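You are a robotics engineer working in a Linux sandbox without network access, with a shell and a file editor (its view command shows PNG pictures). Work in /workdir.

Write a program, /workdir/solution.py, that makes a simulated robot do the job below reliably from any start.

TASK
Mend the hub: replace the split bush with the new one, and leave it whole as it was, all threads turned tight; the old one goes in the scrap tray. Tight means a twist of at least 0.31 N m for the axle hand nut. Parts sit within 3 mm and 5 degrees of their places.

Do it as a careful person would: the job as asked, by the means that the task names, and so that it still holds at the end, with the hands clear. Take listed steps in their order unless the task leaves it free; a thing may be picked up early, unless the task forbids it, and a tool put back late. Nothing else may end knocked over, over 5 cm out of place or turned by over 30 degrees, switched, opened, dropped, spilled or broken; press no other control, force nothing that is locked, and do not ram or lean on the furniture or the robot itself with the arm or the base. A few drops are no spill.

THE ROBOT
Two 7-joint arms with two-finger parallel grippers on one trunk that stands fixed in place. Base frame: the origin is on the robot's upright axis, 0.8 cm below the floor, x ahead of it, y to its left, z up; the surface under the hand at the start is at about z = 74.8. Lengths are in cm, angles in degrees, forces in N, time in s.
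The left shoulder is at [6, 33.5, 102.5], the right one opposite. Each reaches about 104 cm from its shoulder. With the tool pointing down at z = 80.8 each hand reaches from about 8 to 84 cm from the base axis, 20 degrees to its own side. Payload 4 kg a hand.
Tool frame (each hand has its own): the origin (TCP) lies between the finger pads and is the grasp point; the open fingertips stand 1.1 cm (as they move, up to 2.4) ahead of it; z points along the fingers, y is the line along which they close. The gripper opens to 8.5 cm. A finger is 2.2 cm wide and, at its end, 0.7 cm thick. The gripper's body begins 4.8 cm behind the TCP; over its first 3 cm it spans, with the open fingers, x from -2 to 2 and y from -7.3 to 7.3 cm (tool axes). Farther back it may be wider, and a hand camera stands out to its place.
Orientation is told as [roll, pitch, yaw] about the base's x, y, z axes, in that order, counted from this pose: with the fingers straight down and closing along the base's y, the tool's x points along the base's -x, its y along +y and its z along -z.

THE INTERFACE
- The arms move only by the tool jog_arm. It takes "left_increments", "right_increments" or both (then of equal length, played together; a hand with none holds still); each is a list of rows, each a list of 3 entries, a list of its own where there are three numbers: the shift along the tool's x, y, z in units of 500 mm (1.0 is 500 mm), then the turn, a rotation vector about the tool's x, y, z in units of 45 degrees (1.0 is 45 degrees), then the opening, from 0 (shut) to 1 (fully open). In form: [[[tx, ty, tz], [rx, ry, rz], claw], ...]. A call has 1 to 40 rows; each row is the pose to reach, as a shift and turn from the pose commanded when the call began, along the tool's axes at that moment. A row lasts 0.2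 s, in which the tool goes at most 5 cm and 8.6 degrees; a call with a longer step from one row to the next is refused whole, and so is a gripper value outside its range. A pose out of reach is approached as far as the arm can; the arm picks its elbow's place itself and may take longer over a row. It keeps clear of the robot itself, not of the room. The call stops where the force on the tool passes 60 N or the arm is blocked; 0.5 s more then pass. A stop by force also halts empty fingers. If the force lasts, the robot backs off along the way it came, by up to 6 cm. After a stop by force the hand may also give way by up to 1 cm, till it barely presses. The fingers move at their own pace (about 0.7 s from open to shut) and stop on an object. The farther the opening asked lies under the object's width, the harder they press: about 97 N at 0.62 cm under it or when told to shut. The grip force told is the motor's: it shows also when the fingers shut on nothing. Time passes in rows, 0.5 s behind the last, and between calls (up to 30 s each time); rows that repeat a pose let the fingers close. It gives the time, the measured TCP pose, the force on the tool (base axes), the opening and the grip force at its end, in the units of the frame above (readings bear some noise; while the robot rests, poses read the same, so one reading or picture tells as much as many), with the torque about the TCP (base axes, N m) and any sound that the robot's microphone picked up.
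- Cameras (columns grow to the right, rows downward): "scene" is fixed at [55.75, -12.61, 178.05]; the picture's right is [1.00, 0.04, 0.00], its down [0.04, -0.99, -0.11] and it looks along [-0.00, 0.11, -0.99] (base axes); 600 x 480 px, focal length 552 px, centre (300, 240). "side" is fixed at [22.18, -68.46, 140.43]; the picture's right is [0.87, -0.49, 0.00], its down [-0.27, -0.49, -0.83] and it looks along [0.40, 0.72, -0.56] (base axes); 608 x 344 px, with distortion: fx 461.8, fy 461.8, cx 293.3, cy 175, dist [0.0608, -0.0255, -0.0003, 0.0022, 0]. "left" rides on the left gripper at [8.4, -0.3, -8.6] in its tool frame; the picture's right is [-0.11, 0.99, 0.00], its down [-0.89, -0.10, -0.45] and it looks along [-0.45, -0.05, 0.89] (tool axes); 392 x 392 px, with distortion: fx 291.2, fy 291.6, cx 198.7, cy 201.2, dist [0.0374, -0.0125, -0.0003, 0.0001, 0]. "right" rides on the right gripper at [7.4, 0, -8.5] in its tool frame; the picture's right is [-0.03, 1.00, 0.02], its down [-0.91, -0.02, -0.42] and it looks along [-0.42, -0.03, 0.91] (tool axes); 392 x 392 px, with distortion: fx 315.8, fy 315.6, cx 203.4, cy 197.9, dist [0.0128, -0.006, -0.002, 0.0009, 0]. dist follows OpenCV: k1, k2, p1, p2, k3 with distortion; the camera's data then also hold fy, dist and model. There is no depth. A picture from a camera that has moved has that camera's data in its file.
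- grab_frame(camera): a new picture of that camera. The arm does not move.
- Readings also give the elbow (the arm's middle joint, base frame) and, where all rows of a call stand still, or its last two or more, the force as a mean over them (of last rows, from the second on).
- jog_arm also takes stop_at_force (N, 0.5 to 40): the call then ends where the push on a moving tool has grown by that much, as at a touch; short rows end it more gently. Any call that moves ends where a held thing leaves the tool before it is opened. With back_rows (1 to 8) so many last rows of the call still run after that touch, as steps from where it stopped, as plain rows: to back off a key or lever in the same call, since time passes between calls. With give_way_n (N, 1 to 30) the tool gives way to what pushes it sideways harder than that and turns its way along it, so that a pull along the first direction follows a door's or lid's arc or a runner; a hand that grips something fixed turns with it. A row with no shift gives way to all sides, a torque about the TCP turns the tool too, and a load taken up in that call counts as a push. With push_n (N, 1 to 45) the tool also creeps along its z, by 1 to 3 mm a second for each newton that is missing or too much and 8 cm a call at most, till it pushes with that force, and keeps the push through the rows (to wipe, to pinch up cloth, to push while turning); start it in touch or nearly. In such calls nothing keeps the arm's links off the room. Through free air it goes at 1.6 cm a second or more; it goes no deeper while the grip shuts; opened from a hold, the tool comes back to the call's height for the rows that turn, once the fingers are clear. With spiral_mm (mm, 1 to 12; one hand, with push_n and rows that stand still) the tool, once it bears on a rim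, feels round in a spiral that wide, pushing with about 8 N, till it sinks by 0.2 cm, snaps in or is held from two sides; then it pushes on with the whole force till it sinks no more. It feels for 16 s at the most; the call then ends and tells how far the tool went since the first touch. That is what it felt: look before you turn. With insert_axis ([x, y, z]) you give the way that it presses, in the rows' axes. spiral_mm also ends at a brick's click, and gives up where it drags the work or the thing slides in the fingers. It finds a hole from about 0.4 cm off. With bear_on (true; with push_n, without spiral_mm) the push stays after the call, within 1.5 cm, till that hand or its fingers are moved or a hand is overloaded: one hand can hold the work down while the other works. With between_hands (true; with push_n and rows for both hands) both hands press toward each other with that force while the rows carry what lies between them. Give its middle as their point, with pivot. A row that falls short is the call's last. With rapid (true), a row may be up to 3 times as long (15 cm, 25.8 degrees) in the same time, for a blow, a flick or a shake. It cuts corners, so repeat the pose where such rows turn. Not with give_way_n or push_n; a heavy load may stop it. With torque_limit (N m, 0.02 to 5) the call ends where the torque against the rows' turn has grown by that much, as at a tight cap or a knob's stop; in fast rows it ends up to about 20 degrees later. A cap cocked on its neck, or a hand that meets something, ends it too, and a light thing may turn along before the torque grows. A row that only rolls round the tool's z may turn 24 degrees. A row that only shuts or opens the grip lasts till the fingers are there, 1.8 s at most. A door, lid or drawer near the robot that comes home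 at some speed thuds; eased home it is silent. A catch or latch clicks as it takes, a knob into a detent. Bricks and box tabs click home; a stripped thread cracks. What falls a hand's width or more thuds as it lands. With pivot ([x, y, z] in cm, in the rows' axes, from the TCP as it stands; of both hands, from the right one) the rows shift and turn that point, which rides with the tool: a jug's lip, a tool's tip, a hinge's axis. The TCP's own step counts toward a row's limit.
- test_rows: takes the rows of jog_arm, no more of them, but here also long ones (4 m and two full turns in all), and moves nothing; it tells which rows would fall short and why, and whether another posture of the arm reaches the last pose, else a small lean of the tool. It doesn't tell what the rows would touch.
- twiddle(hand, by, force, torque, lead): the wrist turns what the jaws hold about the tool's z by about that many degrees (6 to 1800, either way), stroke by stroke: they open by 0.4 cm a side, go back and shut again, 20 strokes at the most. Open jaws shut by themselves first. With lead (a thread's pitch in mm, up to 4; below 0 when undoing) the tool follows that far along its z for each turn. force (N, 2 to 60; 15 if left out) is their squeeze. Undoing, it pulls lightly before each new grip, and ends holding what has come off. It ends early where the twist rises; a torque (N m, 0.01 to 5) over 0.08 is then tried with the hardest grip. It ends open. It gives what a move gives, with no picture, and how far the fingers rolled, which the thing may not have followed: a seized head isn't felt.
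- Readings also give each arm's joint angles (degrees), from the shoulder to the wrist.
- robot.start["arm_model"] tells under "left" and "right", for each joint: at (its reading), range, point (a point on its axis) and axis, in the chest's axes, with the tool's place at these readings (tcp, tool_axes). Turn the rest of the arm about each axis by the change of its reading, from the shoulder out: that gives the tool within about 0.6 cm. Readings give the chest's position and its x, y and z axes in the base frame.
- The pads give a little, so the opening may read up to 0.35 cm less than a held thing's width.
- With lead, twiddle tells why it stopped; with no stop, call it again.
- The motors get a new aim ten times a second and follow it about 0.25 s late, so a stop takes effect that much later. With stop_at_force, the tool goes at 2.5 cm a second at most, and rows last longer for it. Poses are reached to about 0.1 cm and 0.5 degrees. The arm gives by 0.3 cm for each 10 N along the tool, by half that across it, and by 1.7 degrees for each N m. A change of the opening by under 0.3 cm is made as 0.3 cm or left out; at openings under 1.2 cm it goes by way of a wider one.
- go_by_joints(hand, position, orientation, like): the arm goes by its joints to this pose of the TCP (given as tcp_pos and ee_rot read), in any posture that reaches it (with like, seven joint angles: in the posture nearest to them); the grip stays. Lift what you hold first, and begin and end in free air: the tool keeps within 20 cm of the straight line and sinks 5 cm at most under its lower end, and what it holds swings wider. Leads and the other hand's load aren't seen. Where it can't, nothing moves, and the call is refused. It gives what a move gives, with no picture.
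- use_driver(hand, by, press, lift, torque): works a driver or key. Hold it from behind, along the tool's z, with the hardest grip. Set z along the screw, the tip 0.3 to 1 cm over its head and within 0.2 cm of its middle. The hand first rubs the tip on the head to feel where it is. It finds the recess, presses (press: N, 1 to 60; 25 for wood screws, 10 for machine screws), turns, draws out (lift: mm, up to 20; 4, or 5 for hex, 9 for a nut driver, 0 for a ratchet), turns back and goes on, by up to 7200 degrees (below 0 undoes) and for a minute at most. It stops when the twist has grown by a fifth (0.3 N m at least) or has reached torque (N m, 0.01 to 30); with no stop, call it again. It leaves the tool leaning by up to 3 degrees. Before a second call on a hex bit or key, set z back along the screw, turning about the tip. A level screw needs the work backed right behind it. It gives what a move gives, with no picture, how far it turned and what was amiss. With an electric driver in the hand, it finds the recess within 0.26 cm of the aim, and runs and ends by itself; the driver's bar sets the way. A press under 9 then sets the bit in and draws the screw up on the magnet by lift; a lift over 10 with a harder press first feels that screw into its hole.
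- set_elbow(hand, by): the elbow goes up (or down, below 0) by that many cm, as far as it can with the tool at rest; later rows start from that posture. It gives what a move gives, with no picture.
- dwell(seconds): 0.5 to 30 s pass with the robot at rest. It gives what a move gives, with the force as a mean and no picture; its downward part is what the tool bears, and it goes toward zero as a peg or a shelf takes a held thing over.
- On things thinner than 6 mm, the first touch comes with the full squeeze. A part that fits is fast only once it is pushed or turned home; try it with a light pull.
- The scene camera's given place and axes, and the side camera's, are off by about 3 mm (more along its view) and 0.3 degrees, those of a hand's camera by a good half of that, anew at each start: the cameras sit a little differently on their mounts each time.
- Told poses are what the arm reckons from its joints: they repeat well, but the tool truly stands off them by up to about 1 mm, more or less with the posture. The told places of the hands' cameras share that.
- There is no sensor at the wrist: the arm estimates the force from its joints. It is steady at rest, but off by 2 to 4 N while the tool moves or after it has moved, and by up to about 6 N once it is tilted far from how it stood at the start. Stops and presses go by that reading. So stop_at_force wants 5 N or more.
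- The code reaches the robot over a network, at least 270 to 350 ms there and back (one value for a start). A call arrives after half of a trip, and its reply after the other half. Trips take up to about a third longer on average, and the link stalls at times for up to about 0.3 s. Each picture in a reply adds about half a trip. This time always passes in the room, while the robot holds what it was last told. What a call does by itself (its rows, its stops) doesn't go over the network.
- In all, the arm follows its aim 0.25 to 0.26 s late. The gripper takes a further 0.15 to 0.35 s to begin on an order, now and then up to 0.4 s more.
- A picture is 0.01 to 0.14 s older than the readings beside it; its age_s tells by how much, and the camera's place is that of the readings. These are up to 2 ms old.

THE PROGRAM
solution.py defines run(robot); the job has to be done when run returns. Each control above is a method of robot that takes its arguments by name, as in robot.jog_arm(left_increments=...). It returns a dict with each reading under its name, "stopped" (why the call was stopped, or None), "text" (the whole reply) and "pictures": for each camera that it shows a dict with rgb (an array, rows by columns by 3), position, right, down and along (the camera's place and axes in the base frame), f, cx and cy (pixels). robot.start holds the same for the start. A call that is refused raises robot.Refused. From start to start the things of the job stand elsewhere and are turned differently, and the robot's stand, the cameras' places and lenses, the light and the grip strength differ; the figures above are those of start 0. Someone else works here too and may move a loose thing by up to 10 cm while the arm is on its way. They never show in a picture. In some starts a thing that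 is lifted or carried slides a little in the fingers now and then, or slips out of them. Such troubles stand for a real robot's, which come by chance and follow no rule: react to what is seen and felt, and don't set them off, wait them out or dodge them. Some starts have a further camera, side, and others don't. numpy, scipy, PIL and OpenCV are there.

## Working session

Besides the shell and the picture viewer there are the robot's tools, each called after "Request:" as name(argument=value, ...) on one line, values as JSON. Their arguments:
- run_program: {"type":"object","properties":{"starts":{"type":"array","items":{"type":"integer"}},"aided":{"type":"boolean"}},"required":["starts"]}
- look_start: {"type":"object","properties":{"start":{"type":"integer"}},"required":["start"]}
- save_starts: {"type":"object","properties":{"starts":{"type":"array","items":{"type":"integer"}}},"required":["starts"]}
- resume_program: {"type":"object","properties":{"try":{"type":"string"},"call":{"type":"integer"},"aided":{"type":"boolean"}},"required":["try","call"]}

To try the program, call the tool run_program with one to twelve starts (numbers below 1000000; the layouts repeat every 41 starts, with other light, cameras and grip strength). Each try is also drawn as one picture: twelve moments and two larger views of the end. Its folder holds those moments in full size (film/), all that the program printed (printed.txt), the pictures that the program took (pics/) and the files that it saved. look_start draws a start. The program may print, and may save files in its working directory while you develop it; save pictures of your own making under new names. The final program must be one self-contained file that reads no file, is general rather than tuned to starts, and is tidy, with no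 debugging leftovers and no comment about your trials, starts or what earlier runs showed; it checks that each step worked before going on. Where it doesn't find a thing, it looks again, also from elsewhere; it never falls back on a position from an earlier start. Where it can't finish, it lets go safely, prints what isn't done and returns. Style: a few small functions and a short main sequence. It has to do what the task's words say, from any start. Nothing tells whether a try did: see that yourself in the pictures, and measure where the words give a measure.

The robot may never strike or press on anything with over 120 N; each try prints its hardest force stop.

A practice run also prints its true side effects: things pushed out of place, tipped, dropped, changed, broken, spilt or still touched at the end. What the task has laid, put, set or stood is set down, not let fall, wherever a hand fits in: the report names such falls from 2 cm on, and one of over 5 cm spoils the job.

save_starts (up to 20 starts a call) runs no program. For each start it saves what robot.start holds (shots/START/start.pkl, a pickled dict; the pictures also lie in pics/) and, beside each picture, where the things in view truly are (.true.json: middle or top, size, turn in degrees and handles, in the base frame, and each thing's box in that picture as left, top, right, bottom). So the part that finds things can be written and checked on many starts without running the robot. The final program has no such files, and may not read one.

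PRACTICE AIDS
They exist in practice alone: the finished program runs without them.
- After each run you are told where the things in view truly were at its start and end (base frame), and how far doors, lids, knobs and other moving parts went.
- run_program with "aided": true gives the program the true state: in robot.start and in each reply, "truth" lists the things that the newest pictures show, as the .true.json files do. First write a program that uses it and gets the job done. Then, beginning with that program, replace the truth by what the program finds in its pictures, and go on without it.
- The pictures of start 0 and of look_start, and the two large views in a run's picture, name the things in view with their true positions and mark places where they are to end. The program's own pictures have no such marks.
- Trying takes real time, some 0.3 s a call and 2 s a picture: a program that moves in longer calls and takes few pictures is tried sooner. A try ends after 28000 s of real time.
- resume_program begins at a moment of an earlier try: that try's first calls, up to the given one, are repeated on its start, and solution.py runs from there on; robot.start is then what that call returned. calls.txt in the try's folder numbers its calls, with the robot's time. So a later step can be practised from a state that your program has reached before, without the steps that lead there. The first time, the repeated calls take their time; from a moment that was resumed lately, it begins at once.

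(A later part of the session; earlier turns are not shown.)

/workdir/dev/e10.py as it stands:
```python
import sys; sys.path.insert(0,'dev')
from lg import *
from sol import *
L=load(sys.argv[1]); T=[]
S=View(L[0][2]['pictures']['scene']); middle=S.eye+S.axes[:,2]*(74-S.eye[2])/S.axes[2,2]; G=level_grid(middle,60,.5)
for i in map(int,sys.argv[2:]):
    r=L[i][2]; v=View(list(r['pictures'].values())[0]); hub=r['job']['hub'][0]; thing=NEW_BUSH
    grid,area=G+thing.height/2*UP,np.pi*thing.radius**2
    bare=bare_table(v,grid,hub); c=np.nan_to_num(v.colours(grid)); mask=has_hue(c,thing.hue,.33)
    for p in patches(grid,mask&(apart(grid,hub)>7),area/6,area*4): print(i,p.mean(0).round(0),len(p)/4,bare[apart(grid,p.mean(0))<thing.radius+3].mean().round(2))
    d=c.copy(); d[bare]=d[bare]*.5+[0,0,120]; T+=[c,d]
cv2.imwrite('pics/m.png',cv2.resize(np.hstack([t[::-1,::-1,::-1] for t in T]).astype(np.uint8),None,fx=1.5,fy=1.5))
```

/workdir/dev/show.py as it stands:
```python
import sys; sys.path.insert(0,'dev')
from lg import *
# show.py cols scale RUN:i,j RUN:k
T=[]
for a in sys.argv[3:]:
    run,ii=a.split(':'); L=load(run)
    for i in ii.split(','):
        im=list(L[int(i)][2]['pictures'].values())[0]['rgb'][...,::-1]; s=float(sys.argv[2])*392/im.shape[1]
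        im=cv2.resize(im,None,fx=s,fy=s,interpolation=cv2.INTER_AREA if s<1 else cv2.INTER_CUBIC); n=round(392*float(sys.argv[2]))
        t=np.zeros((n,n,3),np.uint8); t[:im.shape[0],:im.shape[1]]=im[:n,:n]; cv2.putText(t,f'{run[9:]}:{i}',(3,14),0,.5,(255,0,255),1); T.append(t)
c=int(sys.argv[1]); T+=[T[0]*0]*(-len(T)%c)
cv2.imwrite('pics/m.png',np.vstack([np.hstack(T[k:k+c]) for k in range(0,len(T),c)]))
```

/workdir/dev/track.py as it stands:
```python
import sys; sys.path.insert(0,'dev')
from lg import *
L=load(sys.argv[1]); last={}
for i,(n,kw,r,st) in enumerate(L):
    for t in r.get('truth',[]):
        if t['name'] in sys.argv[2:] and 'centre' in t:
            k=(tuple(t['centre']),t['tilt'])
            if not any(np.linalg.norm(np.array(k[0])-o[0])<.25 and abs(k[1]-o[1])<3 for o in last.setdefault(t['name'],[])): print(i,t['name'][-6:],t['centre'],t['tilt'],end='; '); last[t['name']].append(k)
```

```bash
cd /workdir; python3 dev/slides.py 019; python3 dev/lg.py 019_start19 196 212 | cut -c1-150; python3 dev/lg.py 019_start23 174 180 | cut -c1-150; for s in 15 21; do python3 dev/track.py 019_start$s 'axle spacer' 'axle hand nut'; echo; done; python3 dev/show.py 3 1 019_start19:211 019_start23:176,177
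```

```text
019_start14 155 split bush set_do dt=15 d=0,-0,0.3 tilt 0
019_start15 92 DROP spacer in carry h=17 dhub=23 dt=10 ->[([43.2, -6.8, 75.2], 6)]; 306 DROP hand nut in carry h=18 dhub=11 dt=9 ->[([52.7, -20.7, 75.3], 177)]
019_start17 201 new bush carry dt=9 d=0.1,0,0.3 tilt 0; 297 hand nut carry dt=9 d=0.1,0,0.5 tilt 0
019_start18 71 hand nut carry dt=12 d=-0,0.1,0.6 tilt 0; 93 spacer carry dt=9 d=0,-0,0.3 tilt 0
019_start19 204 DROP new bush in carry h=20 dhub=9 dt=8 ->[([66.3, -9.5, 78.5], 0)]
019_start20 69 hand nut carry dt=11 d=0,-0.2,-0 tilt 0; 187 new bush fit dt=23 d=-0.1,-0,0.2 tilt 0
019_start21 82 spacer carry dt=9 d=-0,-0,0.4 tilt 0; 143 split bush travel dt=13 d=0,-0,0.3 tilt 10; 172 new bush rise dt=6 d=0,-0,-0.4 tilt 0; 182 new bush fit dt=26 d=-0.1,-0.1,0.5 tilt 0; 235 DROP spacer in rise h=15 dhub=17 dt=5 ->[([56.6, -1.7, 75.6], 0)]
019_start22 236 spacer carry dt=9 d=-0,-0.1,0.3 tilt 0
019_start4 132 sprocket carry dt=10 d=-0,0.1,-0.2 tilt 2
== 019_start19 right scale 1.050 table 74.19
196 fit>pick_up PIC ri 57.35,-13.45,74.19 ln 0,0 sh 0.93
197 681 fit>pick_up>close_on>go 57.44,-13.45,81.15 R 0.4,0.1,170.9 F -0.7,0.1,1.3 w 4.07  
198 683 fit>pick_up>close_on>feel 57.27,-13.5,78.12 R -0.1,0,171.4 F -0.9,0.1,1.3 w 4.07  
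199 685 t>pick_up>close_on>set_opening 57.29,-13.5,78.17 R -0.1,0.1,171.4 F -0.9,0.1,1.7 w 2.69  
200 fit>pick_up>close_on>plumb PIC ri 57.36,-13.5,74.19 ln 0,0 sh 0.79
201 688 fit>pick_up>lift>go 57.32,-13.41,80.2 R -0.1,0.1,171.4 F -0.7,1.3,1.1 w 2.69  
202 691 fit>pick_up>lift>rise>go 57.38,-13.43,94.32 R -0.1,0.1,171.4 F 0.2,1,0.3 w 2.69  
203 t>pick_up>lift>held_pose>plumb PIC ri 57.44,-13.45,90.33 ln -0,-0 sh 0.8
204 694 fit>insert>carry>go 61.98,-13.16,94.02 R 0.1,0.6,-152.4 F -0.7,1.1,-0.6 w 0.0 the held thing left the tool; the commanded p 
205 695 stand_by 61.98,-13.16,94.02 R 0.1,0.6,-152.6 F -0.5,1.5,-0.6 w 0.0  
206 697 stand_by>let_go>set_opening 61.98,-13.16,94.02 R 0.1,0.6,-152.6 F -0.5,1.4,-0.5 w 1.28  
207 699 and_by>let_go>go_aside>rise>go 61.98,-13.11,108.06 R 0.1,0.6,-152.6 F -0.1,1.2,0.1 w 1.28  
208 703 stand_by>let_go>go_aside>go 33.13,-46.55,107.97 R -0.3,-0.1,154.8 F 0.3,0.4,0.9 w 1.28  
209 704 stand_by>unwind 33.16,-46.53,107.95 R -0.2,-0.2,154.8 F 0.4,0.5,0.9 w 1.28  
210 709 ck_up>search>look_at>travel>go 62.06,-13.18,108.26 R 0.2,0.2,-160.3 F -0.5,1.5,0 w 1.28  
211 fit>pick_up>search>look_at PIC ri
212 fit>pick_up>roomiest>room PIC sc
== 019_start23 right scale 0.989 table 73.18
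174 579 stand_by>let_go>go_aside>go 33.11,-50.08,108.23 R 0.1,0,148.6 F 1.8,1.9,-0.3 w 3.87  
175 581 stand_by>unwind 33.13,-50.05,108.24 R 0.1,0.1,148.7 F 1.9,1.9,-0.2 w 3.87  
176 582 arch>likely_places>go_aside>go 32.99,-50.11,107.97 R 0.1,0.1,148.7 F 1.7,1.1,0 w 3.87  
177 t>pick_up>search>likely_places PIC sc
178 t>pick_up>search>likely_places PIC si
179 588 ck_up>search>look_at>travel>go 82.77,-32.96,108.08 R -2.7,27.6,177.7 F -0.6,0.7,-2.6 w 3.87 the arm was blocked; the commanded pose is no 
180 593 stand_by>let_go>go_aside>go 32.83,-50.21,109.8 R 1.3,-0.7,149 F 2.6,0.4,1.1 w 3.87  
0 spacer [65.6, -11.3, 83.3] 0; 0 nd nut [65.6, -11.3, 85.2] 0; 40 nd nut [65.6, -11.3, 85.6] 0; 54 nd nut [65.6, -11.3, 85.9] 0; 64 nd nut [65.6, -11.3, 87.9] 0; 65 nd nut [65.6, -11.3, 89.8] 0; 66 nd nut [65.6, -11.4, 92.3] 0; 70 nd nut [48.8, -15.1, 89.6] 0; 72 nd nut [48.9, -15.1, 80.1] 0; 73 nd nut [48.8, -15.2, 75.1] 0; 87 spacer [65.6, -11.3, 85.2] 0; 88 spacer [65.6, -11.3, 91.9] 0; 92 spacer [43.2, -6.8, 75.2] 6; 93 spacer [43.2, -6.7, 74.9] 0; 109 spacer [43.2, -6.8, 76.9] 0; 110 spacer [43.1, -6.8, 92.0] 0; 114 spacer [42.8, -6.6, 89.3] 0; 116 spacer [42.8, -6.7, 79.9] 0; 117 spacer [42.9, -6.6, 74.9] 0; 263 spacer [42.9, -6.6, 76.9] 0; 264 spacer [42.9, -6.6, 92.0] 0; 266 spacer [65.6, -11.4, 89.4] 0; 268 spacer [65.5, -11.3, 87.4] 0; 269 spacer [65.6, -11.3, 85.5] 0; 287 nd nut [44.3, -20.9, 75.1] 0; 303 nd nut [44.3, -21.0, 77.1] 0; 304 nd nut [44.3, -20.9, 92.1] 0; 306 nd nut [52.7, -20.7, 75.3] 177; 321 nd nut [52.6, -20.9, 75.1] 180; 323 nd nut [52.6, -21.0, 77.0] 180; 324 nd nut [52.7, -20.9, 92.2] 180; 326 nd nut [65.6, -11.3, 90.1] 180; 328 nd nut [65.6, -11.4, 87.4] 180; 329 nd nut [65.6, -11.3, 88.0] 180; 332 nd nut [65.6, -11.3, 87.7] 180; 333 nd nut [65.6, -11.3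, 85.9] 180; 345 nd nut [65.6, -11.3, 85.4] 180; 360 nd nut [65.6, -11.3, 84.8] 180; 
0 spacer [64.4, -23.5, 83.9] 0; 0 nd nut [64.4, -23.5, 85.8] 0; 40 nd nut [64.4, -23.5, 86.2] 0; 53 nd nut [64.4, -23.6, 87.2] 0; 54 nd nut [64.4, -23.6, 89.2] 0; 55 nd nut [64.4, -23.6, 91.2] 0; 56 nd nut [64.3, -23.5, 92.6] 0; 60 nd nut [47.7, -27.3, 90.1] 1; 62 nd nut [47.7, -27.3, 80.8] 1; 63 nd nut [47.8, -27.3, 75.8] 0; 77 spacer [64.4, -23.5, 85.8] 0; 78 spacer [64.4, -23.5, 92.4] 0; 82 spacer [58.2, -7.3, 90.3] 0; 84 spacer [58.2, -7.3, 80.6] 0; 85 spacer [58.2, -7.3, 75.8] 0; 234 spacer [58.2, -7.2, 77.5] 0; 235 spacer [56.6, -1.7, 75.6] 0; 253 spacer [56.7, -1.7, 77.6] 0; 254 spacer [56.7, -1.6, 92.4] 0; 256 spacer [64.2, -23.5, 89.9] 0; 258 spacer [64.3, -23.6, 87.9] 0; 259 spacer [64.3, -23.6, 86.1] 0; 284 nd nut [47.7, -27.3, 77.7] 0; 285 nd nut [47.6, -27.3, 92.6] 0; 287 nd nut [64.4, -23.6, 90.1] 0; 289 nd nut [64.3, -23.6, 88.2] 0; 290 nd nut [64.4, -23.6, 88.5] 0; 293 nd nut [64.4, -23.5, 86.7] 0; 320 nd nut [64.4, -23.5, 85.4] 0; Traceback (most recent call last):
  File "/workdir/dev/show.py", line 8, in <module>
    im=list(L[int(i)][2]['pictures'].values())[0]['rgb'][...,::-1]; s=float(sys.argv[2])*392/im.shape[1]
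       ~~~~~~~~~~~~~~~~~~~~~~~~~~~~~~~~~~~~~~~^^^
IndexError: list index out of range
```

View /workdir/pics/m.png

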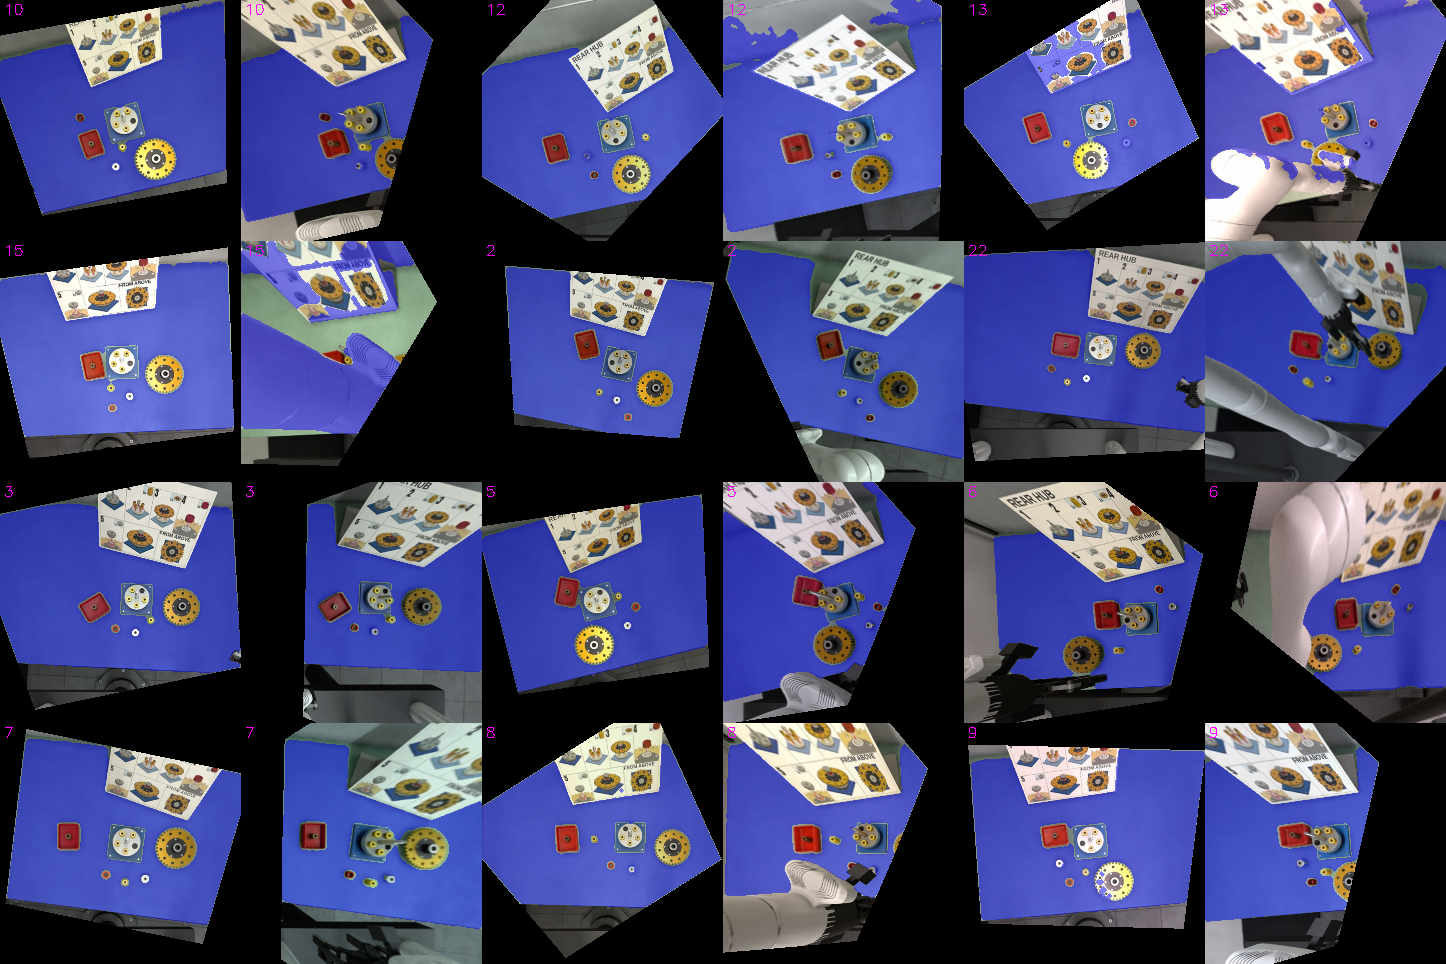

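```bash
cd /workdir && python3 dev/lg.py 019_start19 212 222 | cut -c1-150; python3 dev/track.py 019_start19 bush; echo; python3 dev/e10.py 019_start23 177 178; cp pics/m.png pics/m2.png; python3 dev/show.py 3 1 019_start19:211,216 019_start15:320,325,344,368; python3 dev/lg.py 019_start15 318 369 | grep PIC
```

```text
== 019_start19 right scale 1.050 table 74.19
212 fit>pick_up>roomiest>room PIC sc
213 712 _up>hover>open_for>set_opening 62.04,-13.19,108.27 R 0.2,0.2,-160.3 F -0.5,1.6,0.1 w 3.99  
214 714 fit>pick_up>hover>travel>go 58.64,-24.32,108.31 R -0.2,-0.1,-170.1 F 1.1,2.7,0.8 w 3.99  
215 725 fit>pick_up>hover>travel>feel 58.68,-24.35,82.64 R -0.1,-0.2,-170 F 0.2,1,-0.1 w 3.99  
216 fit>pick_up PIC ri 58.63,-24.28,74.19 ln 0,0 sh 0.27
217 fit>pick_up>roomiest>room PIC sc
218 728 t>pick_up>hover>travel>rise>go 58.59,-24.32,94.36 R -0.1,-0.1,-170 F -0.3,2.4,0 w 3.99  
219 730 fit>pick_up>hover>travel>go 63.28,-24.35,94.31 R -0.1,0.2,158.7 F 0.2,0,0 w 3.99  
220 736 fit>pick_up>hover>travel>feel 63.15,-24.37,82.55 R -0.1,0.1,158.8 F -0.8,-0.2,3.5 w 3.99  
221 fit>pick_up PIC ri 63.26,-24.3,74.19 ln 0,0 sh 0.25
222 740 likely_places>go_aside>rise>go 63.19,-24.27,108.03 R -0.1,0.1,158.8 F 0.1,-0.1,0.7 w 3.99  
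0 bush [57.4, -13.4, 75.6] 0; 134 bush [66.3, -9.5, 78.5] 0; 134 bush [69.3, -13.6, 78.5] 0; 136 bush [74.1, -7.0, 78.5] 0; 146 bush [69.3, -5.4, 78.5] 0; 201 bush [57.4, -13.4, 77.6] 0; 202 bush [57.4, -13.4, 91.7] 0; 204 bush [56.6, -16.0, 75.6] 90; 205 bush [56.2, -16.1, 75.5] 90; 
177 [ 94. -37.  75.] 10.75 0.29
177 [ 96. -31.  75.] 10.75 0.15
177 [89.  4. 75.] 7.5 0.19
177 [88. -1. 75.] 6.75 0.19
177 [74. -7. 75.] 6.25 0.57
177 [107. -20.  75.] 5.75 0.8
177 [102. -12.  75.] 3.5 0.42
177 [105. -32.  75.] 3.0 0.86
177 [102. -15.  75.] 2.75 0.45
177 [51. -5. 75.] 1.25 0.3
177 [43. -7. 75.] 1.0 0.26
177 [51.  3. 75.] 1.0 0.16
177 [40.  3. 75.] 1.0 0.4
177 [43.  6. 75.] 1.0 0.18
178 [ 83. -23.  75.] 16.0 0.27
178 [87. -8. 75.] 13.25 0.35
178 [97. -3. 75.] 9.0 0.16
178 [ 86. -28.  75.] 3.5 0.1
178 [ 87. -21.  75.] 3.5 0.41
178 [101.  -4.  75.] 3.25 0.0
178 [73. -8. 75.] 3.0 0.45
178 [ 89. -14.  75.] 2.5 0.41
178 [88.  5. 75.] 2.0 0.44
178 [94. -3. 75.] 1.75 0.31
178 [92.  0. 75.] 1.0 0.27
178 [75. -9. 75.] 1.0 0.62
178 [87. -1. 75.] 1.0 0.41
178 [ 57. -12.  75.] 1.0 0.44
178 [ 5. 51. 75.] 1.0 0.0
178 [92. -2. 75.] 1.0 0.22
318 fit>pick_up PIC ri 52.55,-21.01,74.22 ln 0,0 sh 0.62
322 fit>pick_up>close_on>plumb PIC ri 52.56,-20.95,74.22 ln 0,0 sh 0.4
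325 t>pick_up>lift>held_pose>plumb PIC ri 52.61,-20.93,90.73 ln 0,-0.1 sh 0.39
327 t>insert>carry>held_pose>plumb PIC ri 65.52,-11.33,89.26 ln -0.3,0.1 sh 0.38
330 fit>insert>held_pose>plumb PIC ri 65.61,-11.3,87.26 ln -0.3,0.1 sh 0.49
334 fit>insert>held_pose>plumb PIC ri 65.51,-11.36,85.05 ln -0,0.4 sh 0.39
337 fit>plumb PIC ri 65.52,-11.36,85.03 ln 0,0 sh 0.61
343 tighten_nut>nut_on_axle>plumb PIC ri 65.53,-11.35,85.05 ln 0,0 sh 0.58
350 tighten_nut>nut_on_axle>plumb PIC ri 65.52,-11.36,84.69 ln 0,0 sh 0.59
358 tighten_nut>nut_on_axle>plumb PIC ri 65.52,-11.35,84 ln 0,0 sh 0.52
365 tighten_nut>nut_on_axle>plumb PIC ri 65.53,-11.35,84.19 ln 0,0 sh 0.51Traceback (most recent call last):
  File "/workdir/dev/show.py", line 8, in <module>
    im=list(L[int(i)][2]['pictures'].values())[0]['rgb'][...,::-1]; s=float(sys.argv[2])*392/im.shape[1]
       ~~~~~~~~~~~~~~~~~~~~~~~~~~~~~~~~~~~~~~~^^^
IndexError: list index out of range
```

View /workdir/pics/m2.png

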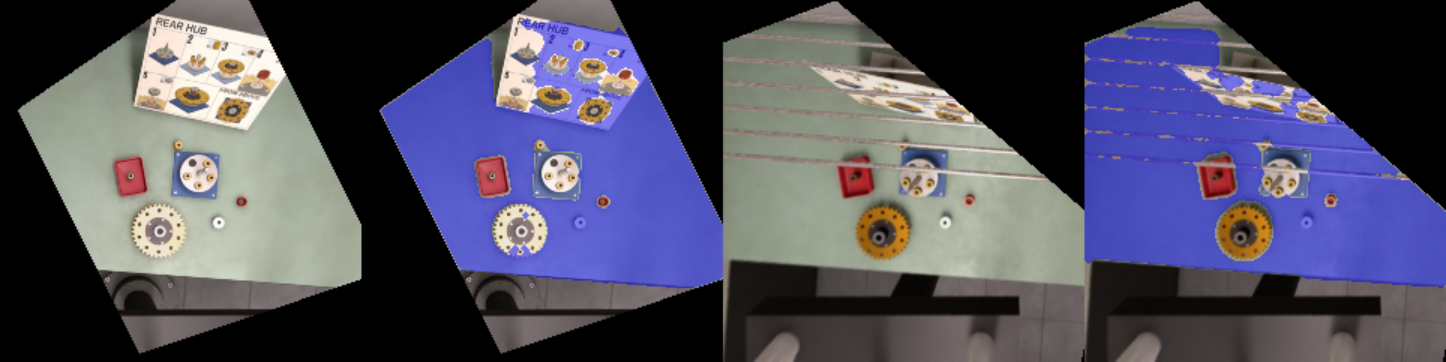

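```bash
cd /workdir && python3 dev/show.py 4 1 019_start19:211 019_start15:318,325,299 2>/dev/null || python3 dev/show.py 4 1 019_start19:211 019_start15:318,325,305
```

```text
(no output)
```

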